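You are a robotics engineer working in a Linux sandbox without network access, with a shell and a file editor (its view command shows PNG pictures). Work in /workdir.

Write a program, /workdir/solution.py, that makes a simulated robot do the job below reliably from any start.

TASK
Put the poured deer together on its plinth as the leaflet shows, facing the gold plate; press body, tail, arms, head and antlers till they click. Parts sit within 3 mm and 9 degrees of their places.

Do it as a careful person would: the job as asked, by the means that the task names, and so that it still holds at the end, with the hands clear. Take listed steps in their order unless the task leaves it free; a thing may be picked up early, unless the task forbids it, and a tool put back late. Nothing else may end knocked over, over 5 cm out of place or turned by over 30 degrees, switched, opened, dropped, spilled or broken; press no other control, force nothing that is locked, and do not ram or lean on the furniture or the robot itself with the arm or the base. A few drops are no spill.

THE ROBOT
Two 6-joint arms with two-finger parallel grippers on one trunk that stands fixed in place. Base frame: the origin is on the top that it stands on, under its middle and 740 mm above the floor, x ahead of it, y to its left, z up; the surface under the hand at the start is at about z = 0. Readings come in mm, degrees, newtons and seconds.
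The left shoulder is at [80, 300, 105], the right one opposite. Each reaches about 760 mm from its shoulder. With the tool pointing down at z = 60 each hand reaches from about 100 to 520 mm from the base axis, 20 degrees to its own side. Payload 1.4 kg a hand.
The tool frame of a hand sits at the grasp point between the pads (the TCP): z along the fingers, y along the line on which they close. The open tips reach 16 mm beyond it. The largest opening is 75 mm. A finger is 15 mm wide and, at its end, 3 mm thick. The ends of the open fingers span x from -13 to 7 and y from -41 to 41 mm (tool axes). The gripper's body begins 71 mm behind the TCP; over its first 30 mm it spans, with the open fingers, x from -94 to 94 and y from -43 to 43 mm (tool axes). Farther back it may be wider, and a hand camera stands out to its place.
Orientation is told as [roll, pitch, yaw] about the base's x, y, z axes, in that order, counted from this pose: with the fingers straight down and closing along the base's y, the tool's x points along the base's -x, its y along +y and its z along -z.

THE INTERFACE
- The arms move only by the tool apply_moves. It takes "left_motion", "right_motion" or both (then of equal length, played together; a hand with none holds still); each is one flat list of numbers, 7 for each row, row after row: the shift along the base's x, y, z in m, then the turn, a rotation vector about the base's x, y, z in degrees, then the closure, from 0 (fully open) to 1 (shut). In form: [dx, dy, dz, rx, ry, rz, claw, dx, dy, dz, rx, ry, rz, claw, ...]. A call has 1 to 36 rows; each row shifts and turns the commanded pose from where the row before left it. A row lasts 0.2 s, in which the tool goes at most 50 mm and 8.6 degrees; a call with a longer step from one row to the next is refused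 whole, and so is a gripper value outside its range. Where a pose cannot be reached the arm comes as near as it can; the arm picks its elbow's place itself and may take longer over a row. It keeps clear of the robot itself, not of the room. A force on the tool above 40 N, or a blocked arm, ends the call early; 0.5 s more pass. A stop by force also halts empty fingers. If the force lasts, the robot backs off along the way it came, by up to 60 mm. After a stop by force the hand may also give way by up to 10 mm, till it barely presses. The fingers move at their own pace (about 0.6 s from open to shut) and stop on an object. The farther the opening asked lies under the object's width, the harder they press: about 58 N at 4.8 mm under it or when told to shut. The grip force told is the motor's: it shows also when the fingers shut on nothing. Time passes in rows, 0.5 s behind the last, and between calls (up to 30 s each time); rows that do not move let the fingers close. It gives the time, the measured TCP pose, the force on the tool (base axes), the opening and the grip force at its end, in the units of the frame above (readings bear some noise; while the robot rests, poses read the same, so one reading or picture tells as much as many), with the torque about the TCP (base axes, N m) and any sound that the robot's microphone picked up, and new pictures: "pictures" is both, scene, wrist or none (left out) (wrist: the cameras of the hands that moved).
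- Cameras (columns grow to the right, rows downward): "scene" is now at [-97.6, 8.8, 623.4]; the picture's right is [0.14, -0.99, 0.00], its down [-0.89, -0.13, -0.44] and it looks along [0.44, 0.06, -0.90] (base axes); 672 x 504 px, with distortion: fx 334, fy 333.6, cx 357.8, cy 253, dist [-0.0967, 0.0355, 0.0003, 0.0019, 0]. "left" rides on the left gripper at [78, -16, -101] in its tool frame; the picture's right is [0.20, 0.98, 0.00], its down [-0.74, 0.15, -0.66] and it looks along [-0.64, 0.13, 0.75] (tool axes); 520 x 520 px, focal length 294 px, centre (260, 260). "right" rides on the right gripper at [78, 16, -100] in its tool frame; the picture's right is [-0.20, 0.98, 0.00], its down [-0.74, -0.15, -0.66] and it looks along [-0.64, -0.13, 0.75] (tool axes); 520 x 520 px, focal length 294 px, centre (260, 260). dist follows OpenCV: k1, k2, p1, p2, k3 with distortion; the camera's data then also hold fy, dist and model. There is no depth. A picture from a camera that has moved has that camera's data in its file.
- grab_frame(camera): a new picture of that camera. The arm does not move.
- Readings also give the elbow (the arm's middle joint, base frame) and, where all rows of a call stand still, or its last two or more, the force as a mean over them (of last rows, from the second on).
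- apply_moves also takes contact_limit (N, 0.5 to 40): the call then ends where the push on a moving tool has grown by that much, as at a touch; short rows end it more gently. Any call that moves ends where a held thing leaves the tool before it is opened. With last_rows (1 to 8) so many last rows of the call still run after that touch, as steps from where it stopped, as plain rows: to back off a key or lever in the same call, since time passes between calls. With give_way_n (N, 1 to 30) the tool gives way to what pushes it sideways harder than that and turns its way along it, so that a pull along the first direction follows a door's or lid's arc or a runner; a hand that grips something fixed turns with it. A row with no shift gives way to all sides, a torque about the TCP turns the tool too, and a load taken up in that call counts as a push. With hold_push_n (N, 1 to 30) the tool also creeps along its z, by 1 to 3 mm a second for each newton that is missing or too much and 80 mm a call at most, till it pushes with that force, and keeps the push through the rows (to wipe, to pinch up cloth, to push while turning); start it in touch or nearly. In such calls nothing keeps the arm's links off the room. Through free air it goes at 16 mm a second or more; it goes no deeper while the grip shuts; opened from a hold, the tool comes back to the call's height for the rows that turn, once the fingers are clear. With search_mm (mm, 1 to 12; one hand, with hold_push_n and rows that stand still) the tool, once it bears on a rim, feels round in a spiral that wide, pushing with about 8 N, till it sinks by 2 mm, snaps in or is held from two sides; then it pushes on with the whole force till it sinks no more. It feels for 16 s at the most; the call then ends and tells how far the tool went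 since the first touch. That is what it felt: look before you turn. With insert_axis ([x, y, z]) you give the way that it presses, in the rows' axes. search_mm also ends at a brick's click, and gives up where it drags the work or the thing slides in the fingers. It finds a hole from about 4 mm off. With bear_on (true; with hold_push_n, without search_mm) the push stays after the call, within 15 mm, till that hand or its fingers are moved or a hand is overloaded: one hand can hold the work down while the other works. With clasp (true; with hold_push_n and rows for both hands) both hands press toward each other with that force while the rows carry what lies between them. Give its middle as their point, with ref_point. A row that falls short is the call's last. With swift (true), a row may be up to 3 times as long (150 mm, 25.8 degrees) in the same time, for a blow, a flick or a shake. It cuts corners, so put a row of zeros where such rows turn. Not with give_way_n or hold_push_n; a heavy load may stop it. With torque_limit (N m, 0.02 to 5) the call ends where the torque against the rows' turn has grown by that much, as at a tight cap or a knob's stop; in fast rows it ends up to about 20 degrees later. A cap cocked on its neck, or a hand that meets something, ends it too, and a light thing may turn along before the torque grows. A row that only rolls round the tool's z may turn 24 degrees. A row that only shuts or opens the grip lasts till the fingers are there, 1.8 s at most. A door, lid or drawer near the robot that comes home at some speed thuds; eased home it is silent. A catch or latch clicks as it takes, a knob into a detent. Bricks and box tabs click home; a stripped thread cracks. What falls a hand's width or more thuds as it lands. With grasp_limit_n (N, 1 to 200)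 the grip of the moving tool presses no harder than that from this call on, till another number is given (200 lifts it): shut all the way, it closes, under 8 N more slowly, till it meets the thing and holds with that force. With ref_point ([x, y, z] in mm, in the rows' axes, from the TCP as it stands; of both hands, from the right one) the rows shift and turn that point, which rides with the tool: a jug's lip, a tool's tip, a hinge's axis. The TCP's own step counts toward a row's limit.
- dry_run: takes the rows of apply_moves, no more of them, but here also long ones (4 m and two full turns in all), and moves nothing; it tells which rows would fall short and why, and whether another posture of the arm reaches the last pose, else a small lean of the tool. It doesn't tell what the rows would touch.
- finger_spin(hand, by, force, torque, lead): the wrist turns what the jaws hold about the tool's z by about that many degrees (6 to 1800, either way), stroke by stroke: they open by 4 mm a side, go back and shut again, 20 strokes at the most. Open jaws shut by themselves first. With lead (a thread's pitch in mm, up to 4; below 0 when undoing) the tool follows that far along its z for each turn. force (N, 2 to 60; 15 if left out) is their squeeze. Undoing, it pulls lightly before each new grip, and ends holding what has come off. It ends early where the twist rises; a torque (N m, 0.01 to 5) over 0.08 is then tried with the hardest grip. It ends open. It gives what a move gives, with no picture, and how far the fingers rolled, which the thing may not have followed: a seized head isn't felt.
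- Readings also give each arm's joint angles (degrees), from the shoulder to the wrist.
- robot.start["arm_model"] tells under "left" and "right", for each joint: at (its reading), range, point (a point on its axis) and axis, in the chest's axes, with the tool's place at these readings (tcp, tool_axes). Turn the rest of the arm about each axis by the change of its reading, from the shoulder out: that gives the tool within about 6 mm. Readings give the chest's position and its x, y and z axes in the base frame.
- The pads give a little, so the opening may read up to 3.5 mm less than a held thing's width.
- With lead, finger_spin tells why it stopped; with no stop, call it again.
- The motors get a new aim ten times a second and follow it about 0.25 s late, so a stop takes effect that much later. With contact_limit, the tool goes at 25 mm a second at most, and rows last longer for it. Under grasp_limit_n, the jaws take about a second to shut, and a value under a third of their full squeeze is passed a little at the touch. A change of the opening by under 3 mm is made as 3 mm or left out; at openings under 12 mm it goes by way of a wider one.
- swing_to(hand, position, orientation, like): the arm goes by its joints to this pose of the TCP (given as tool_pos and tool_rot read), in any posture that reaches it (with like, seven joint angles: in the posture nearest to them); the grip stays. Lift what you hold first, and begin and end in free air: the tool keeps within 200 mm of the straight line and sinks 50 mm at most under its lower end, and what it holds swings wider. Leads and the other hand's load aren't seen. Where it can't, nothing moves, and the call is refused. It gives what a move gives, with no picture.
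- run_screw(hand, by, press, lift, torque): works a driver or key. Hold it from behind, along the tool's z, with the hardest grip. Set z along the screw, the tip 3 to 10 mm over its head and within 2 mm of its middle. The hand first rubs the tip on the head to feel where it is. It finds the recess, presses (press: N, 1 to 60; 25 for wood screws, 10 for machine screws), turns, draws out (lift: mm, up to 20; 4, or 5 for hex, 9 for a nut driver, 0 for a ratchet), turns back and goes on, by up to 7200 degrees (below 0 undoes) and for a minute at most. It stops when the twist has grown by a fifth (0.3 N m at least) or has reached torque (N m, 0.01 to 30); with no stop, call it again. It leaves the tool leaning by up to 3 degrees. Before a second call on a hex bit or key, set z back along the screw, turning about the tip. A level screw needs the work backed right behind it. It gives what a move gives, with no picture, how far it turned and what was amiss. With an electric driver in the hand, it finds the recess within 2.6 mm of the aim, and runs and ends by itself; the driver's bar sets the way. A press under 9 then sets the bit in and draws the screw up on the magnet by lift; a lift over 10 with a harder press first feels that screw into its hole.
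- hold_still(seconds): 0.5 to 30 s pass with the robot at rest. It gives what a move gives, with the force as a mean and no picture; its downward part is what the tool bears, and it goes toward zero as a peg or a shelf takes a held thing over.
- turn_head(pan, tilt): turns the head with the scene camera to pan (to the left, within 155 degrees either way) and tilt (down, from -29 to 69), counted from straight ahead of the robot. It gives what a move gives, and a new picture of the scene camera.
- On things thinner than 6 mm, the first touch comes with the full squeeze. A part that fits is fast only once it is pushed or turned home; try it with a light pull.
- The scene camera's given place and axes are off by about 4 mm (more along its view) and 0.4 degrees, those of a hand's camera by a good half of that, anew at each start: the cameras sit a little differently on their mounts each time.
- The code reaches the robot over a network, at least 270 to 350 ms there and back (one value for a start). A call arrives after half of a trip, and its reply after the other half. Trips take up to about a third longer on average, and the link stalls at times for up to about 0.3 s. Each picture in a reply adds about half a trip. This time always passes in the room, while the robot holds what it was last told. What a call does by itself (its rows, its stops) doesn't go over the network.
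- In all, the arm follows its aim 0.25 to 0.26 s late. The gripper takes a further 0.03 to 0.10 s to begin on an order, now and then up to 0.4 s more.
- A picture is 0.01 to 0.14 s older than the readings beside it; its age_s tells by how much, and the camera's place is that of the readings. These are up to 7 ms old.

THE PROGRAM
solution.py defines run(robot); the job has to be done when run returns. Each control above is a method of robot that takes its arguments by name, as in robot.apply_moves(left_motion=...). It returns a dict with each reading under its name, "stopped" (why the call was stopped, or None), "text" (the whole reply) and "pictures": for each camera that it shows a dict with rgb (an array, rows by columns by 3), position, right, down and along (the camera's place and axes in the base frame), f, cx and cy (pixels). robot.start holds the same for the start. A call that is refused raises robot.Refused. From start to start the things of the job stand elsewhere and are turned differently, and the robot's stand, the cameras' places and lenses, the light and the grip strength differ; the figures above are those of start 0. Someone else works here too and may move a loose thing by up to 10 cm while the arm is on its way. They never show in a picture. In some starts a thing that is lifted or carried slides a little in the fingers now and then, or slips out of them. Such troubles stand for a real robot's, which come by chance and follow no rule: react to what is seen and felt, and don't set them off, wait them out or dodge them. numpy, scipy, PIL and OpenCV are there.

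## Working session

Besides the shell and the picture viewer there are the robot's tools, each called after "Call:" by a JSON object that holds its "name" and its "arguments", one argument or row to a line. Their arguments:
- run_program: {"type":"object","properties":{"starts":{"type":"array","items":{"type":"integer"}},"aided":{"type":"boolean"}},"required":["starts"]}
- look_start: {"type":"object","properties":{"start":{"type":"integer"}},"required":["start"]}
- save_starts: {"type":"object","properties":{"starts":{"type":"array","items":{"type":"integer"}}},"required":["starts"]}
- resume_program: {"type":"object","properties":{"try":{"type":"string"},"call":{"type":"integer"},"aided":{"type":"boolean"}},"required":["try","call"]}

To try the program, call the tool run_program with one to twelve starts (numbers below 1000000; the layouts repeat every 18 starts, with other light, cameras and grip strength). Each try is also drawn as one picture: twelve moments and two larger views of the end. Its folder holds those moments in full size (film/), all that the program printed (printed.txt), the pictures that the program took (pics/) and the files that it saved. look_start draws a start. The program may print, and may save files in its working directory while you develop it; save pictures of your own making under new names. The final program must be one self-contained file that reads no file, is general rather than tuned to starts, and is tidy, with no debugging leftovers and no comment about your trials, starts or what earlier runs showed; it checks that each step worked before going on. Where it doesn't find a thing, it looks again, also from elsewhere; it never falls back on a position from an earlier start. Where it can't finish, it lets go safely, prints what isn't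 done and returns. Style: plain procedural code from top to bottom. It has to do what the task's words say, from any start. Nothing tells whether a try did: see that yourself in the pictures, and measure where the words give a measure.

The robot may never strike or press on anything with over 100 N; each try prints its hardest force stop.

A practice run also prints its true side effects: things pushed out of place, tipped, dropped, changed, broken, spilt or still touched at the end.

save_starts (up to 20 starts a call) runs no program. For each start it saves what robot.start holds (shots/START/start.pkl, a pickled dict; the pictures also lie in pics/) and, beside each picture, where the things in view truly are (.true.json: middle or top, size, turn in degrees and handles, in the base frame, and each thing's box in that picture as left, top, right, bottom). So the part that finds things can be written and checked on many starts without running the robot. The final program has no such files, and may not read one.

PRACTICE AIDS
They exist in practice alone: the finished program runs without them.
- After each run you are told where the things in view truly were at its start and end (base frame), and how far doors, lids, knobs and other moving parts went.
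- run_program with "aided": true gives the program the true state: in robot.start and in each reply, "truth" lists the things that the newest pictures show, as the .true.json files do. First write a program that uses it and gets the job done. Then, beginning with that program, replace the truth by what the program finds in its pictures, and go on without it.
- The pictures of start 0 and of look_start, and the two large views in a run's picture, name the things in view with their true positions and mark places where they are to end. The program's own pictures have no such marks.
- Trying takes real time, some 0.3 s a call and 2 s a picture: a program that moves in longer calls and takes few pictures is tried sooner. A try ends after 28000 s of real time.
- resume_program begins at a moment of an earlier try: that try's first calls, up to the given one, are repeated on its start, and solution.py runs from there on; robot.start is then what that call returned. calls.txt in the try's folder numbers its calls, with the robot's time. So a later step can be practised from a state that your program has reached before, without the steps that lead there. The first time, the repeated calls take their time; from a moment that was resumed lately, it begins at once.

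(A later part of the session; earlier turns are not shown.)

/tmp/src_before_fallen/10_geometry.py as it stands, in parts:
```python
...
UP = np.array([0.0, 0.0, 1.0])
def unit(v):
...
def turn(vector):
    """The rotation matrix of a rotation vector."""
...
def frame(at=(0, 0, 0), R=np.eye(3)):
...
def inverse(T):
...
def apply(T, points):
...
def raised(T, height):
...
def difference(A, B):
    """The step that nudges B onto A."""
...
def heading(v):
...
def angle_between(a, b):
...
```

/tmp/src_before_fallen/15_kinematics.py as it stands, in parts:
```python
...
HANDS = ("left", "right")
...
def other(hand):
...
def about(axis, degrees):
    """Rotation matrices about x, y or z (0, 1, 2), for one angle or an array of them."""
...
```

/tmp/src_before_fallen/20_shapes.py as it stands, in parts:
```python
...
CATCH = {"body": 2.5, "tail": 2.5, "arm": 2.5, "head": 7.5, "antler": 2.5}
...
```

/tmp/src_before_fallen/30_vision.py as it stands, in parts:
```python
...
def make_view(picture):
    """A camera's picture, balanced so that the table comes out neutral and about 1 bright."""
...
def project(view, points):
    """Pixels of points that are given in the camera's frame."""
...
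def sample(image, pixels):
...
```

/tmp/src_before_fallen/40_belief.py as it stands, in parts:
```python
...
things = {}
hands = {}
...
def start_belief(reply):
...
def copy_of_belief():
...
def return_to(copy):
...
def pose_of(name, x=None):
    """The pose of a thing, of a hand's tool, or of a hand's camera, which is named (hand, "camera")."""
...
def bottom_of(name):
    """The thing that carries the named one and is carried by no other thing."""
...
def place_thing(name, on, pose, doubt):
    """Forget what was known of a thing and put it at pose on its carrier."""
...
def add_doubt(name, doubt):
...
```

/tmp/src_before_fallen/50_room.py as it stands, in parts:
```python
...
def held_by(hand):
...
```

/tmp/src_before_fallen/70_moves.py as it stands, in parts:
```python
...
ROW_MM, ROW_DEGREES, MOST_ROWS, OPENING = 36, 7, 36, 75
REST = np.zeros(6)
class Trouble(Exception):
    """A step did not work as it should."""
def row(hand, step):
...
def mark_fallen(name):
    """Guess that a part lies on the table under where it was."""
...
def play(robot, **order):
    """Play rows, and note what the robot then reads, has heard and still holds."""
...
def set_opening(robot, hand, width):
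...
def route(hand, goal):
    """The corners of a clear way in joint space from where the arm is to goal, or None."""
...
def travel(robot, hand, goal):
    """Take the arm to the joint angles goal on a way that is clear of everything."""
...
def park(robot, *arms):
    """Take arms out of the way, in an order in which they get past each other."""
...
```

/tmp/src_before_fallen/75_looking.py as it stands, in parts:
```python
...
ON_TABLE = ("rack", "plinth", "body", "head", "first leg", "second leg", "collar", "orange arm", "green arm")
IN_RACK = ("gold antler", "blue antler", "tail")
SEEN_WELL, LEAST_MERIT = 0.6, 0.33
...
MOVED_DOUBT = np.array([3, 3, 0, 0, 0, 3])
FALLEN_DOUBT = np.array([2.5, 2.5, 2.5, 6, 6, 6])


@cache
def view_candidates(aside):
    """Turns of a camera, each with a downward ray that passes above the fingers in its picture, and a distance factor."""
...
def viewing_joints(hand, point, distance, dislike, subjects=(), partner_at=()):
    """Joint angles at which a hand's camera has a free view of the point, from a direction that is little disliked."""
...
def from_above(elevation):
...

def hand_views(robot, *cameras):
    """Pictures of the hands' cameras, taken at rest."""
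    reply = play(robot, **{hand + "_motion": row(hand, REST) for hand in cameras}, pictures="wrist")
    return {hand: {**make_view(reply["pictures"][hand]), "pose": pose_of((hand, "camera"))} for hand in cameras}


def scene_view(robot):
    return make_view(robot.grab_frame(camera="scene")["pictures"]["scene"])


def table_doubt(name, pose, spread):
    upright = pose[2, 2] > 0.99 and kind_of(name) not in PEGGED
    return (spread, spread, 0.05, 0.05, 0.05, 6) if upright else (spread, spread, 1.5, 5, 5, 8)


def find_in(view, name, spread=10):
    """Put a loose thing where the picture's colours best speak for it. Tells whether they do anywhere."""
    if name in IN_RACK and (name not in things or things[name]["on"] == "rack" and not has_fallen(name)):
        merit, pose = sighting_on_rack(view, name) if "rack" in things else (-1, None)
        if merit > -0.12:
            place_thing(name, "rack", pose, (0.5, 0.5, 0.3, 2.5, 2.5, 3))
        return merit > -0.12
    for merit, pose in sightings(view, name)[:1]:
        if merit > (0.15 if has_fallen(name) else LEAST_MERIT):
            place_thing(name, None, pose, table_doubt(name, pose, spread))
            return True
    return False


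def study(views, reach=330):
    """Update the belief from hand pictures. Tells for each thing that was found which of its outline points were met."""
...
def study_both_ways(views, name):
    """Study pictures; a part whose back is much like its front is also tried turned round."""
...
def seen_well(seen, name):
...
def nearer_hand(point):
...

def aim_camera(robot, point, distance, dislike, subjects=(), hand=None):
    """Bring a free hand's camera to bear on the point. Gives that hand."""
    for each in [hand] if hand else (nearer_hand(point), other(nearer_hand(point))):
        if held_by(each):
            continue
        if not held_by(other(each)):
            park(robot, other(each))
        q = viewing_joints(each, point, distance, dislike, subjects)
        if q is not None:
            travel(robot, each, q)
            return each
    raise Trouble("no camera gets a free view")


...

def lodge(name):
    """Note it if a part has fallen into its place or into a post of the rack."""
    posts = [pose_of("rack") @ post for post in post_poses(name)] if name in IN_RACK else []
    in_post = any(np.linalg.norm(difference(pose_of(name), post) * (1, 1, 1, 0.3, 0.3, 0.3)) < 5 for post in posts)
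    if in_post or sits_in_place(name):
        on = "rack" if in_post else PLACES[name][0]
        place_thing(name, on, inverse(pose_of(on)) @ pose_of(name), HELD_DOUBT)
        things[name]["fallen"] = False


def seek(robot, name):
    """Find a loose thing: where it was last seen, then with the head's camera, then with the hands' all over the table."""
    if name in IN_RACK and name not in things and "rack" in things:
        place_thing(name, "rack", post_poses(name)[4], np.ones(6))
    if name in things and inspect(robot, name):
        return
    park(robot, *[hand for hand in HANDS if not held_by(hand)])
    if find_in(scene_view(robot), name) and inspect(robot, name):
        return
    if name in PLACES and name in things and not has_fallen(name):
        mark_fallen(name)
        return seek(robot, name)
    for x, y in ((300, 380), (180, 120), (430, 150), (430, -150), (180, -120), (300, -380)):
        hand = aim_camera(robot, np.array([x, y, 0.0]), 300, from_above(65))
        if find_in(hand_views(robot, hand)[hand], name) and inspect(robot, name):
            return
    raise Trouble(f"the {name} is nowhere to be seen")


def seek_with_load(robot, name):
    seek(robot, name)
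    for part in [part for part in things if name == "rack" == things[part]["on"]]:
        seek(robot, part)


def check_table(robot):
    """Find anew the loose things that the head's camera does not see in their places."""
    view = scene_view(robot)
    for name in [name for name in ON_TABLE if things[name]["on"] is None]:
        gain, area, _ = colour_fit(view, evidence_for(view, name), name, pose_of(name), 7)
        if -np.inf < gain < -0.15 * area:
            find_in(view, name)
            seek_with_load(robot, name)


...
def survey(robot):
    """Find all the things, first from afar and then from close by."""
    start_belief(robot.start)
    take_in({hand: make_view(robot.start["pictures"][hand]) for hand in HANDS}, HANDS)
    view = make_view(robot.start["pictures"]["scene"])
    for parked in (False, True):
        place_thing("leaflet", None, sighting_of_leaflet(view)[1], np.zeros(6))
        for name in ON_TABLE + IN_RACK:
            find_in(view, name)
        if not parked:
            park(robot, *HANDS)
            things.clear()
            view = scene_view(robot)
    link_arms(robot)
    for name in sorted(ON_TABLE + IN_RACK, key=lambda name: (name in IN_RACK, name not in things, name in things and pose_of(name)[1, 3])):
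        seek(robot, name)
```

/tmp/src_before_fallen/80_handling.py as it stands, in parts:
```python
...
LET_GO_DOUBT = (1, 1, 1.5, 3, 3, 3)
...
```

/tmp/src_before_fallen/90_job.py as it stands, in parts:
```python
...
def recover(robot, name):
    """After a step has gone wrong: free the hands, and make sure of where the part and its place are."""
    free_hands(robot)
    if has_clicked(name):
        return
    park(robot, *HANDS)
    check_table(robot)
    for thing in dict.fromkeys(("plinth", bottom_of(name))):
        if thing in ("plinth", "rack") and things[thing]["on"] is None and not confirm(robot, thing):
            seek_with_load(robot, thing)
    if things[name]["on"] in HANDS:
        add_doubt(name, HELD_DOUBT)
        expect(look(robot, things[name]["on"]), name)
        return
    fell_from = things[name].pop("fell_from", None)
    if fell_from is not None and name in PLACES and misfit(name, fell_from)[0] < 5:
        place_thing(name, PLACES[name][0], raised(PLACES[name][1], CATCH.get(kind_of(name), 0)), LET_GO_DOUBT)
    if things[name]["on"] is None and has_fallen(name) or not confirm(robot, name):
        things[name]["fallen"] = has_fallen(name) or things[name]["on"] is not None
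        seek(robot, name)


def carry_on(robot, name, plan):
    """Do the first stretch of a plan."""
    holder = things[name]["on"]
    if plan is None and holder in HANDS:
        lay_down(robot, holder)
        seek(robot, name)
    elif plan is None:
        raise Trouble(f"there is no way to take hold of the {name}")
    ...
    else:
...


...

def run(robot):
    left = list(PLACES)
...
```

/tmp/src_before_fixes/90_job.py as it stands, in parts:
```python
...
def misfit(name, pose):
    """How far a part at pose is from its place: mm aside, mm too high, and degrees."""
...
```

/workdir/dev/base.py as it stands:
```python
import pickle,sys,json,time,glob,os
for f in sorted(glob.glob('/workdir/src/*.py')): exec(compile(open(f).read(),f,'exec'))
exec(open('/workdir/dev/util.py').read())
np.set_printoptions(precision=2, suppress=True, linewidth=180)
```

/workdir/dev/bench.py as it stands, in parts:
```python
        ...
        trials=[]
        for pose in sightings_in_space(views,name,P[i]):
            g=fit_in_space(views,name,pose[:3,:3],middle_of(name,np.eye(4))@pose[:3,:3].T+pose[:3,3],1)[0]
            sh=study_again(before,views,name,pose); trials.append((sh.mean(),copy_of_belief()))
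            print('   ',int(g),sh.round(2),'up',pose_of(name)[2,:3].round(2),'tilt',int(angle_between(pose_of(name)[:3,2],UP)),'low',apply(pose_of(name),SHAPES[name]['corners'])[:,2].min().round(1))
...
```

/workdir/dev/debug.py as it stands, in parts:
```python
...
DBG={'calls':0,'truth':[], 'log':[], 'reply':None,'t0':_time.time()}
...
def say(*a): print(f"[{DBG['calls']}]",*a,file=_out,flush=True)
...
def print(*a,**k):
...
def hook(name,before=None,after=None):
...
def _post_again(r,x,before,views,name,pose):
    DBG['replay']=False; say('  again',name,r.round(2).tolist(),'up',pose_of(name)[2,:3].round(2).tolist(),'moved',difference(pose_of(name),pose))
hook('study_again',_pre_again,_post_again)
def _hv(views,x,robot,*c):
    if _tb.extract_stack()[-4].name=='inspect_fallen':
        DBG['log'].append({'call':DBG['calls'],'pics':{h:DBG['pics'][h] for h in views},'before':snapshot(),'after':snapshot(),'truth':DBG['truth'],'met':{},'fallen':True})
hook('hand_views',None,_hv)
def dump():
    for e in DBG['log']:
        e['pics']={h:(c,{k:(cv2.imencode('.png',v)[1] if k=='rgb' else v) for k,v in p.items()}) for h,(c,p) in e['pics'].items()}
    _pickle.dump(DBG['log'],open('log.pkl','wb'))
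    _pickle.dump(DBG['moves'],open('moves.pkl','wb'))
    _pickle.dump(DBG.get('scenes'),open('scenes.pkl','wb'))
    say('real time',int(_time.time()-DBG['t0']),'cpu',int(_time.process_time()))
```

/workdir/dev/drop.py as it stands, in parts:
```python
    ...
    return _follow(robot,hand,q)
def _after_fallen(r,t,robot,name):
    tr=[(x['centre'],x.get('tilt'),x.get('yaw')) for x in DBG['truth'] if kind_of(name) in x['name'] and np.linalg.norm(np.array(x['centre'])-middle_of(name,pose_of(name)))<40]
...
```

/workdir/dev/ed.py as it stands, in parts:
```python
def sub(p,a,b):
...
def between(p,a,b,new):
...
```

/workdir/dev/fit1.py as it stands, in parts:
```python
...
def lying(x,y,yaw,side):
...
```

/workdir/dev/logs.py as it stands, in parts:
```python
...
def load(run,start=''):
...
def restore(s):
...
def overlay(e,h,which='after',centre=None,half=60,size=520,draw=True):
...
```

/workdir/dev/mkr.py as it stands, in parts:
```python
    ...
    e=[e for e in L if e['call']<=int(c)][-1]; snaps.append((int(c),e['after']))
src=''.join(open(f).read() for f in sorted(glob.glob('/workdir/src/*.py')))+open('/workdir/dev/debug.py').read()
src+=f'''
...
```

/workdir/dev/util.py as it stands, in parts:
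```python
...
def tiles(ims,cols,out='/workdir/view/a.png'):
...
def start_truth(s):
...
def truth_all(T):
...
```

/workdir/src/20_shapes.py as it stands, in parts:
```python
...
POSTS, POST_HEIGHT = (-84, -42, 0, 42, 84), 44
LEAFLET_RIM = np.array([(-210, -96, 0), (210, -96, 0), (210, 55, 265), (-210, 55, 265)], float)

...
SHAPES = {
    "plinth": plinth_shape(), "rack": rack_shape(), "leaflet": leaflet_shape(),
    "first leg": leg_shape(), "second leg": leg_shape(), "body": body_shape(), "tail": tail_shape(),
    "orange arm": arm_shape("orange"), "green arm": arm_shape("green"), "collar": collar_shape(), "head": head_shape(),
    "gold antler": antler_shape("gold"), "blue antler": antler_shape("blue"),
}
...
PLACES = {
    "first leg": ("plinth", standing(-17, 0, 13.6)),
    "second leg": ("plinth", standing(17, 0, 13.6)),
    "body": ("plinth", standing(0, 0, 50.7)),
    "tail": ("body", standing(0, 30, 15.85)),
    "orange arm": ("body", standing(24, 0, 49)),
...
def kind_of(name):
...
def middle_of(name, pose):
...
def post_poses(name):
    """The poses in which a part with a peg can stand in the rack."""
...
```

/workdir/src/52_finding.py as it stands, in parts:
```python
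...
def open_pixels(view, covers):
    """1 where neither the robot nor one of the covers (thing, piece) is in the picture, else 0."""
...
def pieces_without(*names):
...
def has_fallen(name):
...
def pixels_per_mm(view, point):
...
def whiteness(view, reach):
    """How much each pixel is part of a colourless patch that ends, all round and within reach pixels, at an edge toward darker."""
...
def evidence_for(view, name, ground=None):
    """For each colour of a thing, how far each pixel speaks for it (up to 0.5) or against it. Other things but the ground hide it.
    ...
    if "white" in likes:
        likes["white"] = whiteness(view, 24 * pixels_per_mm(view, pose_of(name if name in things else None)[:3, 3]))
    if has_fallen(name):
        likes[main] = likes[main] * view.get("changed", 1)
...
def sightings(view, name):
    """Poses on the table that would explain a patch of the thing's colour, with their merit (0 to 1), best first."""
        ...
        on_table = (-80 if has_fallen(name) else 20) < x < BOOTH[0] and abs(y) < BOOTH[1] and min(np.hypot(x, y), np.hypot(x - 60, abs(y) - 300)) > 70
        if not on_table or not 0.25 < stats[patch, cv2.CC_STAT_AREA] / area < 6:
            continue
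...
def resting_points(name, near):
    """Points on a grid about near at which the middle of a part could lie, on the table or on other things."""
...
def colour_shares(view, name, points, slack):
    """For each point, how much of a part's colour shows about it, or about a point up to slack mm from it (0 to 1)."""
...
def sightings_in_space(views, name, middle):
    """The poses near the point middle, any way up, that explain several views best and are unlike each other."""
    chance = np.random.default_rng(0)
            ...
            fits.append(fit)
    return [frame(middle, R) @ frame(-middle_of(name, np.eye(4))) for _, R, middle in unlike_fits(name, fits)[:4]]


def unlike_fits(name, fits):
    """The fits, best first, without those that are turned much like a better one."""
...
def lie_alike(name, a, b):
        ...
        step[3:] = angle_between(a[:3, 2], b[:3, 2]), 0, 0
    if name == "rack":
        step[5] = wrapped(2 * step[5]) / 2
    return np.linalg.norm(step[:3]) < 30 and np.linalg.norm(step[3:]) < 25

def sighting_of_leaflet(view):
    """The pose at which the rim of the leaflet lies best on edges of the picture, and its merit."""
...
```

```bash
cd /workdir && python - <<'E'
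exec(open('/workdir/dev/ed.py').read())
p='src/52_finding.py'
sub(p,'if not on_table or not 0.25 < stats','if not on_table or not (0.1 if has_fallen(name) else 0.25) < stats')
sub(p,'''    """The poses near the point middle, any way up, that explain several views best and are unlike each other."""''',
'''    """The poses near the point middle, any way up, that explain several views best and are unlike each other; each with its merit."""''')
sub(p,'''    return [frame(middle, R) @ frame(-middle_of(name, np.eye(4))) for _, R, middle in unlike_fits(name, fits)[:4]]
''','''    fits = unlike_fits(name, fits)[:5]
    return [(gain / (fits[0][0] + 1), frame(middle, R) @ frame(-middle_of(name, np.eye(4)))) for gain, R, middle in fits]
''')
sub(p,'''    if name == "rack":
        step[5]''','''    if name == "collar" and a[:3, 2] @ b[:3, 2] < 0:
        step = difference(a, b @ COLLAR_OVER)
    if name == "rack":
        step[5]''')
sub(p,'''def sighting_of_leaflet(''','''def bore_vote(view, T):
    """Above 0 if a picture says that the collar, taken to be at T in the camera's frame, is the other way up.

    Only its underside has a chamfer, which widens the bore there.
    """
    eye, rims = inverse(T)[:3, 3], []
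    top = eye[2] > 6
    for side, radii in ((0, np.linspace(7.5, 12.5, 51)), (180, np.linspace(18.3, 13.3, 51))):
        points = radii[:, None, None] * about(2, heading(eye) + side + np.arange(-30, 31, 3))[..., 0] + (0, 0, 12 * top)
        rgb = sample(view["rgb"], project(view, apply(T, points)))
        red = np.median(rgb[..., 0] - rgb[..., 1:].mean(-1), axis=1)
        beside, on = red[:8].mean(), red[-8:].mean()
        if on - beside < 0.2 or not 0.5 < abs(unit(eye)[2]) < 0.92:
            return 0
        rims.append(radii[-1] + (radii[0] - radii[-1]) * np.clip((red - beside) / (on - beside), 0, 1).mean())
    return np.clip(sum(rims) - 15.8 - 9.83, -0.4, 0.4) * (1 if top else -1)


def sighting_of_leaflet(''')
sub('src/20_shapes.py','LEAFLET_RIM =','COLLAR_OVER = frame((0, 0, 12), turn((0, 180, 0)))\nLEAFLET_RIM =')

p='src/75_looking.py'
sub(p,'''FALLEN_DOUBT = np.array([2.5, 2.5, 2.5, 6, 6, 6])
''','''FALLEN_DOUBT = np.array([2.5, 2.5, 2.5, 6, 6, 6])
SWEEP = ((430, 120), (300, 380), (560, 380), (130, 130), (130, -130), (300, -380), (560, -380), (430, -120))

backdrop = {}
''')
between(p,'def hand_views(','def table_doubt(','''def hand_views(robot, *cameras):
    """Pictures of the hands' cameras, taken at rest."""
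    reply = play(robot, **{hand + "_motion": row(hand, REST) for hand in cameras}, pictures="wrist")
    arms = {hand: {key: hands[hand][key] for key in ("read", "width")} for hand in HANDS}
    return {hand: {**make_view(reply["pictures"][hand]), "pose": pose_of((hand, "camera")), "hand": hand, "arms": arms} for hand in cameras}


def scene_view(robot):
    """A picture of the head's camera. It tells which pixels have changed, where the backdrop showed the bare table."""
    view = make_view(robot.grab_frame(camera="scene")["pictures"]["scene"])
    view["changed"] = 1
    if backdrop:
        change = np.abs(cv2.GaussianBlur(np.log((view["rgb"] + 0.1) / (backdrop["rgb"] + 0.1)), (0, 0), 1)).max(2)
        view["changed"] = np.maximum(cv2.dilate(np.clip(change / 0.04 - 1, 0, 1), np.ones((3, 3), np.uint8)), 1 - backdrop["open"])
    return view


''')
sub(p,'''        if merit > (0.15 if has_fallen(name) else LEAST_MERIT):''','''        if merit > LEAST_MERIT:''')
sub(p,'''(name not in things or things[name]["on"] == "rack" and not has_fallen(name)):''','''(name not in things or things[name]["on"] == "rack"):''')
between(p,'def aim_camera(','def lodge(','''def view_of(robot, point, distance, dislike, subjects=()):
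    """A picture of the point from a free hand's camera, or None where neither gets a free view."""
    for hand in (nearer_hand(point), other(nearer_hand(point))):
        if held_by(hand):
            continue
        if not held_by(other(hand)):
            park(robot, other(hand))
        q = viewing_joints(hand, point, distance, dislike, subjects)
        if q is not None and route(hand, q) is not None:
            travel(robot, hand, q)
            return hand_views(robot, hand)[hand]
    return None


def close_views(robot, name, elevations):
    """Pictures of where a thing is believed to be at the time, each from another side and from about its elevation."""
    rays = []
    for elevation in elevations:
        def dislike(options):
            return from_above(elevation)(options) + sum(4 * np.maximum(options @ ray - 0.6, 0) for ray in rays)

        point = middle_of(name, pose_of(name))
        riders = [thing for thing in things if bottom_of(thing) == bottom_of(name)]
        view = view_of(robot, point, {"rack": 270, "plinth": 200}.get(name, 165), dislike, riders)
        if view is None:
            return
        rays.append(unit(point - view["pose"][:3, 3]))
        yield view


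def confirm(robot, name):
    """Tells whether a thing is about where it is believed to be."""
    for view in close_views(robot, name, (35, 35)):
        add_doubt(bottom_of(name), MOVED_DOUBT)
        if seen_well(study({view["hand"]: view}), name):
            return True
    return False


def inspect(robot, name):
    """Look closely at where a loose thing is believed to be, until two views agree on how it lies. Tells whether they do."""
    for count, view in enumerate(close_views(robot, name, (55,) * 4)):
        before, hand = pose_of(name), view["hand"]
        if things[name]["on"] == "rack":
            study({hand: view})
            view["pose"] = pose_of((hand, "camera"))
        if not find_in(view, name):
            if count > 0:
                break
        elif seen_well(study_both_ways({hand: view}, name), name) and lie_alike(name, before, pose_of(name)):
            return True
    return False


def study_again(before, views, name, pose):
    """Return to an earlier belief, put a part at pose, and study pictures taken since.

    Gives the share of the part's outline that is met in each, and the part's pose before each camera.
    """
    return_to(before)
    place_thing(name, None, pose, FALLEN_DOUBT)
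    shares, poses = [], []
    for view in views:
        for hand in HANDS:
            hands[hand].update(view["arms"][hand])
        shares.append(np.mean(study({view["hand"]: view}).get(name, 0.35)))
        poses.append(inverse(pose_of((view["hand"], "camera"))) @ pose_of(name))
    return np.array(shares), poses


def settle_on_pose(before, views, name):
    """Put a fallen part as it fits the pictures best. Gives how well it fits, and its lead over other ways of lying."""
    arms, trials = {hand: {key: hands[hand][key] for key in ("read", "width")} for hand in HANDS}, []
    for merit, pose in sightings_in_space(views, name, middle_of(name, pose_of(name))):
        shares, poses = study_again(before, views, name, pose)
        buried = max(-apply(pose_of(name), SHAPES[name]["corners"])[:, 2].min() - 3, 0)
        trials.append((merit + shares.mean() - buried / 30, pose_of(name), shares, poses, copy_of_belief()))
    score, pose, shares, poses, after = max(trials, key=lambda trial: trial[0])
    return_to(after)
    for hand in HANDS:
        hands[hand].update(arms[hand])
    lead = score - max([0] + [trial[0] for trial in trials if not lie_alike(name, pose, trial[1])])
    if name == "collar":
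        vote = sum(map(bore_vote, views, poses))
        things[name]["pose"], lead = pose @ (COLLAR_OVER if vote > 0 else np.eye(4)), min(lead, abs(vote) / 8)
    return np.sort(shares)[1:].mean(), lead


def inspect_fallen(robot, name, clue):
    """Look from several sides at where a part may have fallen, until one pose alone fits the pictures. Tells whether one does.

    The clue is the picture that suggests the place, if there is one.
    """
    before, views, fit, middle = copy_of_belief(), [], 0, middle_of(name, pose_of(name))
    points = resting_points(name, middle)
    score = -np.linalg.norm(points - middle, axis=1) / 500
    if clue:
        score += colour_shares({**clue, "evidence": evidence_for(clue, name)}, name, points, 10)

    def move_to_likeliest():
        near = (score > score.max() - 0.1) & (np.linalg.norm(points - points[score.argmax()], axis=1) < 25)
        things[name]["pose"][:3, 3] += points[near].mean(0) - middle_of(name, pose_of(name))

    move_to_likeliest()
    for view in close_views(robot, name, (55, 45, 30, 50, 25, 40, 25, 50)):
        view["evidence"] = evidence_for(view, name)
        view["shares"] = colour_shares(view, name, points, 2)
        views.append(view)
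        score += view["shares"]
        move_to_likeliest()
        showing = [view for view in views if view["shares"][score.argmax()] > 0.3]
        if len(views) > 2 * len(showing) + 1:
            return False
        if len(showing) > 2 and showing[-1] is view:
            fit, lead = settle_on_pose(before, showing, name)
            if fit < 0.45 or fit > 0.9 - 0.05 * len(showing) and (lead > 0.08 or len(showing) > 5):
                break
    if fit > 0.62:
        lodge(name)
    return fit > 0.62


''')
between(p,'def seek(','def seek_with_load(','''def clues(robot, name):
    """Poses on the table near which a loose thing may be, the likeliest first, each with the picture that suggests it."""
    last = pose_of(name) if has_fallen(name) else None
    park(robot, *[hand for hand in HANDS if not held_by(hand)])
    view = scene_view(robot)
    yield from [(pose, view) for merit, pose in sightings(view, name)[:3] if merit > (0 if has_fallen(name) else LEAST_MERIT)]
    if has_fallen(name):
        yield last, None
    elif name in PLACES and backdrop:
        return
    for x, y in SWEEP:
        view = view_of(robot, np.array([x, y, 0.0]), 280, from_above(65), [name])
        yield from [(pose, view) for merit, pose in (sightings(view, name)[:2] if view else ()) if merit > LEAST_MERIT]


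def seek(robot, name):
    """Find a loose thing: where it was last seen, then with the head's camera, then with the hands' all over the table."""
    if name in IN_RACK and name not in things:
        place_thing(name, "rack", post_poses(name)[4], np.ones(6))
    if name in things and not has_fallen(name) and inspect(robot, name):
        return
    last, tried = things.get(name, {}).copy(), []
    for pose, view in clues(robot, name):
        if all(np.linalg.norm(pose[:3, 3] - earlier) > 30 for earlier in tried):
            tried.append(pose[:3, 3].copy())
            place_thing(name, None, pose, table_doubt(name, pose, 10))
            if inspect_fallen(robot, name, view) if has_fallen(name) else inspect(robot, name):
                return
    if last:
        place_thing(name, last["on"], last["pose"], FALLEN_DOUBT)
    if name not in PLACES or not last or has_fallen(name):
        raise Trouble(f"the {name} is nowhere to be seen")
    mark_fallen(name)
    seek(robot, name)


''')
sub(p,'''def check_table(robot):
    """Find anew the loose things that the head's camera does not see in their places."""
    view = scene_view(robot)
    for name in [name for name in ON_TABLE if things[name]["on"] is None]:''','''def check_table(robot, lost=None):
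    """Find anew the loose things, but for a lost one, that the head's camera does not see in their places."""
    view = scene_view(robot)
    for name in [name for name in ON_TABLE if things[name]["on"] is None and name != lost]:''')
sub(p,'''        for name in ON_TABLE + IN_RACK:
            find_in(view, name)''','''        for name in ON_TABLE + IN_RACK[:2]:
            find_in(view, name)''')
between(p,'    for name in sorted(ON_TABLE + IN_RACK, key',None,'''    for name in (*sorted(ON_TABLE, key=lambda name: pose_of(name)[1, 3] if name in things else np.inf), *IN_RACK):
        seek(robot, name)
    park(robot, *HANDS)
    view = scene_view(robot)
    backdrop.update(rgb=view["rgb"], open=cv2.erode(open_pixels(view, pieces_without("leaflet")), np.ones((9, 9), np.uint8)))
''')
sub(p,'''    start_belief(robot.start)
''','''    start_belief(robot.start)
    backdrop.clear()
''')
p='src/90_job.py'
sub(p,'''    park(robot, *HANDS)
    check_table(robot)
''','''    park(robot, *HANDS)
    for hand in HANDS:
        if not held_by(hand):
            set_opening(robot, hand, OPENING)
    check_table(robot, name if has_fallen(name) else None)
''')
sub(p,'''        things[name]["fallen"] = has_fallen(name) or things[name]["on"] is not None
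        seek(robot, name)''','''        if things[name]["on"] is not None:
            mark_fallen(name)
        seek(robot, name)''')
E
grep -n "aim_camera\|close_view\b\|close_view(" src/*.py dev/*.py
```

```text
dev/tfall.py:7:    def close_view(robot,name,elev,rays):
dev/tfall.py:11:    g=globals(); g['close_view']=close_view; sa=g.setdefault('_sa',study_again)
```

```bash
cd /workdir && python - <<'E'
exec(open('/workdir/dev/ed.py').read())
p='src/52_finding.py'
sub(p,'''        likes["white"] = whiteness(view, 24 * pixels_per_mm(view, pose_of(name if name in things else None)[:3, 3]))
''','''        eye = view["pose"][:3, 3]
        distance = min(np.linalg.norm(eye - pose_of(name if name in things else None)[:3, 3]), max(1.2 * eye[2], 260))
        likes["white"] = whiteness(view, 26 * view["focal"][0] / distance)
''')
p='src/75_looking.py'
sub(p,'''    arms, trials = {hand: {key: hands[hand][key] for key in ("read", "width")} for hand in HANDS}, []
''','''    trials = []
''')
sub(p,'''    return_to(after)
    for hand in HANDS:
        hands[hand].update(arms[hand])
    lead''','''    return_to(after)
    lead''')
sub(p,'''        score += view["shares"]
        move_to_likeliest()
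''','''        score += view["shares"]
        if not fit:
            move_to_likeliest()
''')
p='src/90_job.py'
between(p,'    fell_from = things[name].pop(','def carry_on(','''    fell_from = things[name].pop("fell_from", None)
    if fell_from is not None and name in PLACES and misfit(name, fell_from)[0] < 5:
        place_thing(name, PLACES[name][0], raised(PLACES[name][1], CATCH.get(kind_of(name), 0)), LET_GO_DOUBT)
    elif fell_from is not None:
        place_thing(name, None, fell_from, FALLEN_DOUBT)
    if things[name]["on"] is None and has_fallen(name) or not confirm(robot, name):
        things[name]["fallen"] = has_fallen(name) or things[name]["on"] is not None
        seek(robot, name)


''')
p='dev/debug.py'
sub(p,"r.round(2).tolist(),'up'","r[0].round(2).tolist(),'up'")
sub(p,"if _tb.extract_stack()[-4].name=='inspect_fallen':","if {'inspect_fallen','clues'}&{f.name for f in _tb.extract_stack()}:")
sub(p,"hook('hand_views',None,_hv)","""hook('hand_views',None,_hv)
hook('settle_on_pose',None,lambda r,x,before,views,name:say('  settled',len(views),'fit %.2f lead %.2f'%r))
hook('bore_vote',None,lambda r,x,view,T:say('  bore %.2f'%r))
def _pre_fallen(robot,name,clue): say('clue',name,middle_of(name,pose_of(name)),None if clue is None else clue.get('hand','scene')); return _time.process_time()
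def _after_fallen(r,t,robot,name,clue):
    tr=[(x['centre'],x.get('tilt'),x.get('yaw')) for x in DBG['truth'] if kind_of(name) in x['name'] and np.linalg.norm(np.array(x['centre'])-middle_of(name,pose_of(name)))<40]
    say('FALLEN',name,r,middle_of(name,pose_of(name)),'up',pose_of(name)[2,:3].round(2).tolist(),'tilt',int(angle_between(pose_of(name)[:3,2],UP)),'low',round(apply(pose_of(name),SHAPES[name]['corners'])[:,2].min(),1),things[name]['on'],'truth',tr,f'{_time.process_time()-t:.0f}s')
hook('inspect_fallen',_pre_fallen,_after_fallen)""")
between('dev/drop.py','def _after_fallen','def run(','')
E
sed -i 's/for pose in sightings_in_space(views,name,P\[i\])/for _,pose in sightings_in_space(views,name,P[i])/; s/sh=study_again(before,views,name,pose);/sh=study_again(before,views,name,pose)[0];/' dev/bench.py
export OMP_NUM_THREADS=1 OPENBLAS_NUM_THREADS=1; cat > /tmp/a.py <<'E'
exec(open('/workdir/dev/logs.py').read())
# head in scene pictures of all starts with the new whiteness
for s in range(18):
    st=pickle.load(open(f'shots/{s}/start.pkl','rb')); start_belief(st); v=make_view(st['pictures']['scene']); v['changed']=1
    place_thing("leaflet", None, sighting_of_leaflet(v)[1], np.zeros(6))
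    T=truth_all(start_truth(s)); o=[]
    for n in ON_TABLE: find_in(v,n)
    for n in ('leaflet','head','plinth','rack'):
        d=difference(pose_of(n),T[n][1]) if n in things and n in T else None
        o.append((n,None if d is None else (int(np.hypot(*d[:2])),int(d[5]))))
    print(s,o)
E
python /tmp/a.py
```

```text
0 [('leaflet', (23, 0)), ('head', None), ('plinth', (12, 0)), ('rack', (12, -179))]
1 [('leaflet', (1, 0)), ('head', (0, 2)), ('plinth', (2, 0)), ('rack', (2, 0))]
2 [('leaflet', (8, 0)), ('head', (6, -2)), ('plinth', (5, 0)), ('rack', (3, 178))]
3 [('leaflet', (6, 0)), ('head', (7, -2)), ('plinth', (4, 2)), ('rack', (3, 178))]
4 [('leaflet', (3, 0)), ('head', (2, -178)), ('plinth', (3, 0)), ('rack', (3, 0))]
5 [('leaflet', (15, 2)), ('head', (2, -3)), ('plinth', (1, -3)), ('rack', (4, 1))]
6 [('leaflet', (17, 1)), ('head', (10, 4)), ('plinth', (8, 0)), ('rack', (7, -2))]
7 [('leaflet', (8, -1)), ('head', None), ('plinth', (11, 0)), ('rack', (7, -1))]
8 [('leaflet', (18, 1)), ('head', (9, 0)), ('plinth', (11, 0)), ('rack', (11, 178))]
9 [('leaflet', (12, 0)), ('head', (7, 0)), ('plinth', (7, 3)), ('rack', (5, 178))]
10 [('leaflet', (10, 0)), ('head', (13, -10)), ('plinth', (7, 1)), ('rack', (7, 178))]
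11 [('leaflet', (22, 1)), ('head', (8, -8)), ('plinth', (5, -1)), ('rack', (8, 178))]
12 [('leaflet', (7, 0)), ('head', (7, 1)), ('plinth', None), ('rack', (4, 180))]
13 [('leaflet', (16, -2)), ('head', (4, -2)), ('plinth', (7, -1)), ('rack', (7, 180))]
14 [('leaflet', (10, 0)), ('head', (10, 0)), ('plinth', (8, -2)), ('rack', (7, 1))]
15 [('leaflet', (5, 0)), ('head', (1, 1)), ('plinth', (2, -1)), ('rack', (2, -179))]
16 [('leaflet', (12, 0)), ('head', (4, 1)), ('plinth', (4, 0)), ('rack', (6, 0))]
17 [('leaflet', (19, -1)), ('head', (9, -27)), ('plinth', (10, 1)), ('rack', (6, 177))]
```

```bash
cd /workdir && p(){ awk -v a=$2 -v b=$3 '{c=$1; gsub(/[\[\]]/,"",c); if(c+0>=a && c+0<=b) print}' runs/$1/out.txt | grep -v "  again\|  lean" | cut -c1-170; echo; }; p 028_start6 404 436; p 028_start6 762 778; p 028_start13 342 372; grep -h -i "force on the tool\|blocked" runs/028_start*/out.txt | cut -c1-200
```

```text
[405] grip tail [ 0.3 -0.2 -0.9 -0.  -0.1 -0.2] 18.7 17.4
[407] look l goan:98 tail:93 blan:100 rack:93
[407] plan tail left to body 1.3 pad [-1.  4. 12.] tilt 21 21 0s
[409] look l body:96 plin:97 tail:94 file:100
[413] look lr body:91 plin:85 file:83 tail:88 coll:98 rack:100 right:91 sele:65
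[418] look lr body:91 plin:84 right:80 file:81 tail:84 coll:98 rack:100 sele:61
[418] above [-0.7 -0.  11.4  0.2  0.4 -0.1]
[420] down [-0.4  0.4  1.8 -0.7  0.1 -0. ] F [0.8, 0.5, -0.9]
[424]   ~ heard: snap
[426] look l body:95 plin:97 left:94 file:100 tail:93
[429] look l left:94 body:97 plin:80 file:100 tail:95 coll:88
[429] left tail on body [ 0.   0.1  0.1 -0.1  0.1 -0.1]
[430] plan orange arm left to right 8.5 pad [ 21.   3. -18.] tilt 7  1s
[433] look l left:93
[433] !! orange arm: the orange arm is not where it should be

[762] look l head:91 left:91 plin:82 grar:95 body:90 file:100
[762] left head on body [ 0.  -0.  -0.1  0.3  0.   0.6]
[763] plan gold antler right to head 0.9 pad [ 3. -0. 14.] tilt 19 20 0s
[767] look r right:82 blan:100 goan:94 rack:92
[769] look r right:82 blan:99 goan:88 rack:91
[774] look r right:79 goan:84 blan:99 rack:91
[775]   ~ stopped in row 1 (right hand): the force on the tool passed its limit at 40 N (the readings are from after the stop); the commanded pose is now the measured one
[776] !! gold antler: the fingers missed the gold antler

[342] FALLEN tail True [429.   95.7   8.3] up [0.17, -0.97, 0.15] tilt 81 low 0.1 None truth [([437.0, 96.0, 7.0], 81, -166.0)] 13s
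[342] plan tail right to rack 18.2 pad [ 1.  2. 13.] tilt 28 52 1s
[346] look r right:86 plin:99 body:88 tail:93 sele:85
[348] look r right:85 plin:99 tail:94 body:88 sele:85 head:77
[356] look r right:62 plin:99 tail:87 body:73 sele:88
[361] grip tail [ 0.1  0.1  1.2  0.2 -0.1 -0.4] 18.7 16.6
[363] look r plin:88 body:81 tail:78 sele:63
[363] plan tail right to rack 14.1 pad [ 1.  2. 13.] tilt 28 53 2s
[364]   ~ stopped in row 19 (right hand): the held thing left the tool; the commanded pose is now the measured one
[364] !! tail: the tail has slipped out of the right hand
[370] look l left:91 body:81 plin:85 sele:75 file:70
[370] seek tail

[550]   ~ stopped in row 5 (right hand): the arm was blocked; the commanded pose is now the measured one
[775]   ~ stopped in row 1 (right hand): the force on the tool passed its limit at 40 N (the readings are from after the stop); the commanded pose is now the measured one
```

```bash
cd /workdir && cat > dev/p.sh <<'E'
#!/bin/bash
# p.sh run start from to [all]
f=$(printf "/workdir/runs/%03d_start%s/out.txt" $1 $2)
awk -v a=$3 -v b=$4 '{c=$1; gsub(/[\[\]]/,"",c); if(c+0>=a && c+0<=b) print}' $f | if [ -z "$5" ]; then grep -v "  again\|  lean"; else cat; fi | cut -c1-180; echo
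E
chmod +x dev/p.sh; dev/p.sh 28 16 77 92; dev/p.sh 28 16 150 162; dev/p.sh 28 16 535 640
```

```text
[77] FALLEN first leg True [225.9 162.1  15.4] up [0.98, -0.2, -0.07] tilt 94 low -0.4 None truth [([229.0, 161.0, 15.0], 94, -166.0)] 10s
[77] plan first leg right to plinth 2.5 pad [ 2.  0. 22.] tilt 50 44 2s
[81] look r right:88 body:96 grar:93 file:97 orar:67 plin:93
[83] look r right:93 body:96 grar:88 file:88 orar:72
[88] look r right:94 grar:91 body:96 orar:79
[88] !! first leg: the first leg is not where it should be

[151]   ~ stopped in row 11 (left hand): touch
[151] down [-0.1  0.3  0.3 -0.1 -0.2  0.1] F [0.6, -1.1, 1.0]
[152] look lr plin:90 file:87 body:84 right:89 coll:96
[155] look lr plin:89 left:86 file:96 body:94 right:91 coll:91
[155] left first leg on plinth [  -0.1   -0.3    0.2   -0.6    0.1 -134.2]
[156] plan second leg left to plinth 0.4 pad [-1.  0. 23.] tilt 15 15 2s
[160] look l left:88 body:88 head:86
[160] !! second leg: the second leg is not where it should be

[535] FALLEN orange arm True [297.7 156.3  13.3] up [-0.93, -0.01, -0.36] tilt 110 low -1.8 None truth [([300.0, 157.0, 15.0], 110, -62.0)] 10s
[535] plan orange arm left to right 11.0 pad [3. 0. 5.] tilt 10  1s
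[538] look l left:96 plin:98 grar:92 orar:98 body:95 sele:94
[540] look l left:90 plin:95 grar:92 orar:95 sele:100
[543] look l left:76 grar:91 plin:88 orar:94
[545] grip orange arm [ 0.2  0.2 -1.   0.1  0.2  0. ] 19.6 18.9
[547] look l grar:92 plin:91 orar:98
[547] plan orange arm left to right 11.0 pad [ 4. -0.  6.] tilt 10  1s
[551] look lr right:65 body:90 coll:100 orar:59
[555] look lr right:65 body:91 coll:100 orar:57
[561] grip orange arm [-0.4  0.2  0.9  0.1 -0.1 -0. ] 18.6 17.8
[564] look lr left:96 body:96 orar:50 coll:100 plin:100
[564] plan orange arm right to body 3.9 pad [ 19.  -1. -12.] tilt 89 52 0s
[567] look r body:91 orar:60 plin:100 tail:81 sele:93
[569] look r plin:96 body:93 orar:71 sele:84 tail:75 file:100
[572] look lr left:95 body:87 orar:70 plin:91 file:100 tail:88 sele:92
[574] look lr left:95 body:87 orar:73 plin:92 tail:78 file:97 sele:89
[574] above [ 0.3 -0.  11.6 -0.4 -0.3 -0.4]
[575]   ~ stopped in row 10 (right hand): touch
[575] down [-1.2  1.4 10.7  0.7  0.   0.3] F [-0.1, -0.5, 0.8]
[579] above [ 0.   0.  11.2  0.   0.   0. ]
[580]   ~ stopped in row 12 (right hand): touch
[580] down [ 1.   4.1 11.   2.  -0.9  0.6] F [0.2, -0.7, -0.6]
[587] look lr left:89 body:86 orar:69 plin:91 tail:87 file:100 sele:95
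[589] look lr left:89 body:87 orar:74 plin:91 tail:89 file:95 sele:89
[591] look lr left:89 body:86 orar:77 plin:90 tail:87 file:100 sele:97
[591] above [ 0.3 -0.  13.4  0.1 -0.1 -0.3]
[592]   ~ stopped in row 13 (right hand): touch
[592] down [ 2.1  2.9 10.9  1.7 -1.2  0.4] F [0.0, -0.8, -0.3]
[596] above [ 0.   0.  10.3  0.   0.   0. ]
[597]   ~ stopped in row 7 (right hand): touch
[597] down [-0.2  0.8  9.8  0.6 -0.1  0.4] F [0.1, -0.1, 0.3]
[601] look lr left:95 body:84 orar:74 plin:89 tail:83 file:100 sele:97
[607] look lr left:89 body:87 orar:75 plin:92 tail:78 file:95 sele:95
[607] above [-0.1  0.4 12.7 -0.3 -0.  -0.4]
[608]   ~ stopped in row 9 (right hand): touch
[608] down [ 0.7  2.1  9.9  0.6 -0.3 -0.3] F [1.0, 0.3, 0.2]
[618] above [ 0.  0. 10.  0.  0.  0.]
[619]   ~ stopped in row 5 (right hand): touch
[619] down [ 0.3 -0.3 10.1  0.1  0.2 -0.1] F [0.0, -0.6, 0.2]
[624] look lr left:88 body:86 orar:73 plin:92 tail:83 file:95 sele:90
[631] look lr left:87 body:88 orar:73 plin:91 tail:87 file:100 sele:98
[635] look lr left:88 body:87 orar:79 plin:91 tail:75 file:100 sele:97 grar:92
[635] above [-0.6 -0.2 13.4  0.1  0.   0.1]
[636]   ~ stopped in row 8 (right hand): touch
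[636] down [-1.1 -0.5 10.5  0.1  0.3  0.3] F [-0.7, -1.4, 0.7]
```

```bash
cd /workdir && export OMP_NUM_THREADS=1 OPENBLAS_NUM_THREADS=1 && cat > /tmp/a.py <<'E'
exec(open('/workdir/dev/logs.py').read())
ims=[]
def add(L,c,name,half,which='after',draw=True,hs=None):
    e=[e for e in L if e['call']==c][-1]
    for h in hs or e['pics']:
        restore(e[which]); ims.append(overlay(e,h,which,middle_of(name,pose_of(name)),half,330,draw))
L=load(28,'start16')
add(L,83,'first leg',45); add(L,88,'first leg',45,'before'); add(L,160,'second leg',110,'before'); add(L,547,'orange arm',40)
add(L,555,'orange arm',40); add(L,574,'orange arm',40)
L=load(28,'start6'); add(L,433,'orange arm',110,'before'); add(L,774,'gold antler',50)
L=load(28,'start13'); add(L,356,'tail',40); add(L,363,'tail',40)
tiles(ims,4)
M=pickle.load(open('runs/028_start6/moves.pkl','rb'))
for c,k,kw,r in M:
    if 772<=c<=776: print(c,{a:(np.array(b).reshape(-1,7)[-1]*[1e3,1e3,1e3,1,1,1,1] if 'motion' in a else b) for a,b in kw.items()},r['right_tool_pos'],r['right_force'],r['right_grip_width'],r['right_joint angles'])
E
python /tmp/a.py
```

```text
772 {'right_motion': array([ 0.08, -0.85, -1.26,  0.05, -0.1 , -0.12,  0.72])} [424.7, -92.1, 101.4] [2.1, 0.1, 0.6] 21.5 [31.5, 20.4, 0.0, 86.4, 50.3, 99.9, 20.8]
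773 {'right_motion': array([ 1.64,  0.3 , -5.44, -0.02,  0.01, -0.02,  0.72])} [432.6, -90.4, 74.3] [0.4, 0.1, 0.8] 21.5 [31.2, 22.5, 0.0, 89.7, 44.6, 99.9, 20.5]
774 {'right_motion': array([0.  , 0.  , 0.  , 0.  , 0.  , 0.  , 0.72]), 'pictures': 'wrist'} [432.5, -90.3, 74.3] [-0.4, 0.3, -0.3] 21.5 [31.2, 22.5, 0.0, 89.7, 44.6, 99.9, 20.5]
775 {'right_motion': array([0., 0., 0., 0., 0., 0., 1.]), 'grasp_limit_n': 40} [431.8, -89.8, 78.3] [0.4, -0.3, 0.3] 7.2 [31.2, 22.0, 0.0, 89.7, 44.8, 99.8, 20.6]
776 {'right_motion': array([0.  , 0.  , 0.  , 0.  , 0.  , 0.  , 0.72])} [432.0, -89.4, 77.7] [0.2, -0.2, -0.9] 21.2 [31.2, 22.0, 0.0, 89.8, 44.6, 99.8, 20.6]
```

View /workdir/view/a.png

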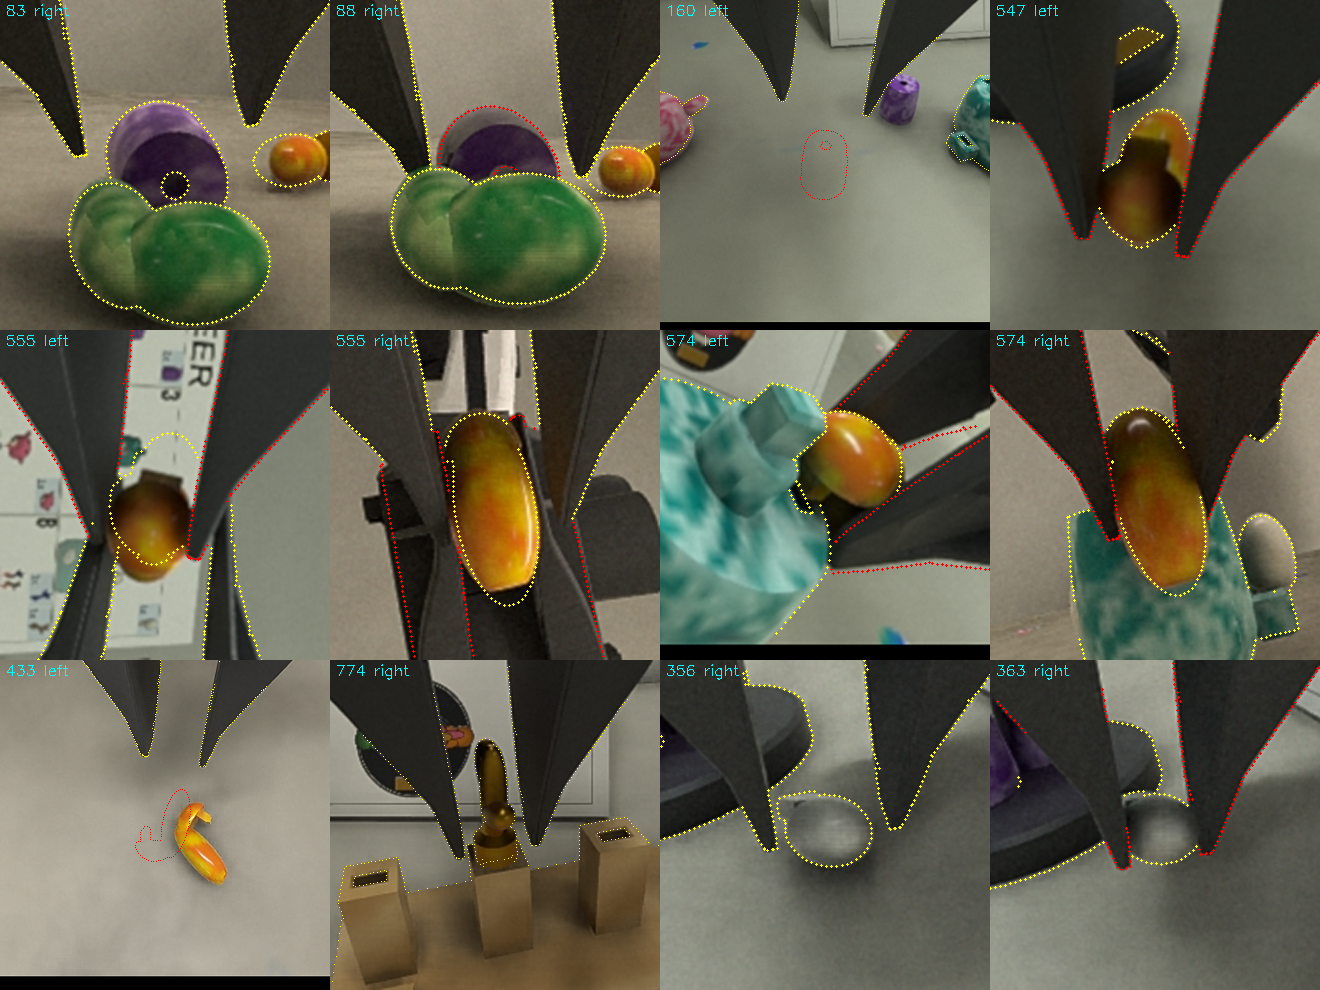

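```bash
cd /workdir && grep -l "was blocked" runs/028_start*/out.txt; dev/p.sh 28 13 538 562 all; dev/p.sh 28 6 545 556 all
```

```text
runs/028_start13/out.txt
[539] look lr body:87 left:91 plin:95 sele:75 file:61 tail:72
[539] above [ 0.4 -0.1 14.7  0.5 -0.4 -0.7]
[540]   ~ stopped in row 12 (right hand): touch
[540] down [-1.2 -0.   7.3  0.3  0.   0. ] F [-0.7, -0.9, -0.5]
[541]   lean 6 F [-2.5, -0.9, 5.2] w 16.9 drift [ 0.5 -0.3 -1. ] moved [ 1.4 -1.7 -3.7 -1.1  0.3 -0.2]
[542]   lean 6 F [0.1, 2.3, 4.8] w 16.9 drift [ 1.2 -0.  -0.2] moved [ 2.5 -1.3 -2.5 -1.2  0.4  1.6]
[543]   lean 6 F [-1.1, 0.3, 5.9] w 16.9 drift [ 1.7 -0.2 -0.9] moved [ 3.6 -1.4 -2.7 -1.4  0.5  4.5]
[544]   lean 6 F [0.6, 1.5, 4.7] w 16.6 drift [ 0.1 -0.7 -5.2] moved [ 1.6 -2.1 -7.4 -1.2  1.   1.7]
[545]   lean 0 F [-0.6, -1.3, -1.8] w 16.6 drift [ 0.6 -1.5 -0.3] moved [ 1.2 -1.4 -4.8 -0.5  0.7  1.8]
[545] above [0.  0.  2.6 0.  0.  0. ]
[546]   ~ stopped in row 4 (right hand): touch
[546] down [ 0.  -0.6  2.5  0.1 -0.1  0. ] F [-0.8, -0.7, 0.5]
[548]   lean 12 F [1.7, 2.7, 12.7] w 15.8 drift [-4.4  2.2 -0.1] moved [-2.3 -0.7 -5.8 -1.5  0.5 -0.1]
[549]   lean 17 F [-0.7, 0.2, 16.9] w 15.8 drift [-4.1  1.6 -0.3] moved [-1.4 -2.6 -8.6 -2.   0.5 -0.2]
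[550]   ~ stopped in row 5 (right hand): the arm was blocked; the commanded pose is now the measured one
[550]   lean 22 F [0.3, -0.2, 2.0] w 15.8 drift [-4.5  7.6 11.9] moved [-0.8  1.5 -0.4  0.3  0.4 -0.6]
[551] look r body:92 plin:97 tail:64
[552] look r body:92 plin:97 tail:78
[555] look r body:91 right:87 plin:98 head:100 tail:100
[555] left tail on body [ 0.9  0.4  2.2  1.1 -2.   1.5]
[555] plan tail left to PRESS 1.6 pad [ 1.  4. 14.] tilt 17  0s
[559] look l left:80 body:93 plin:97 sele:100 tail:91
[561] look l left:79 body:93 plin:97 sele:91 tail:79

[546] look r right:47 grar:93 rack:100
[552] grip green arm [-0.4 -0.5 -0.1 -0.1  0.  -0.2] 17.4 13.6
[554] look r grar:99 rack:86
[554] plan green arm right to left 7.5 pad [ 22.  -4. -18.] tilt 10  1s
```

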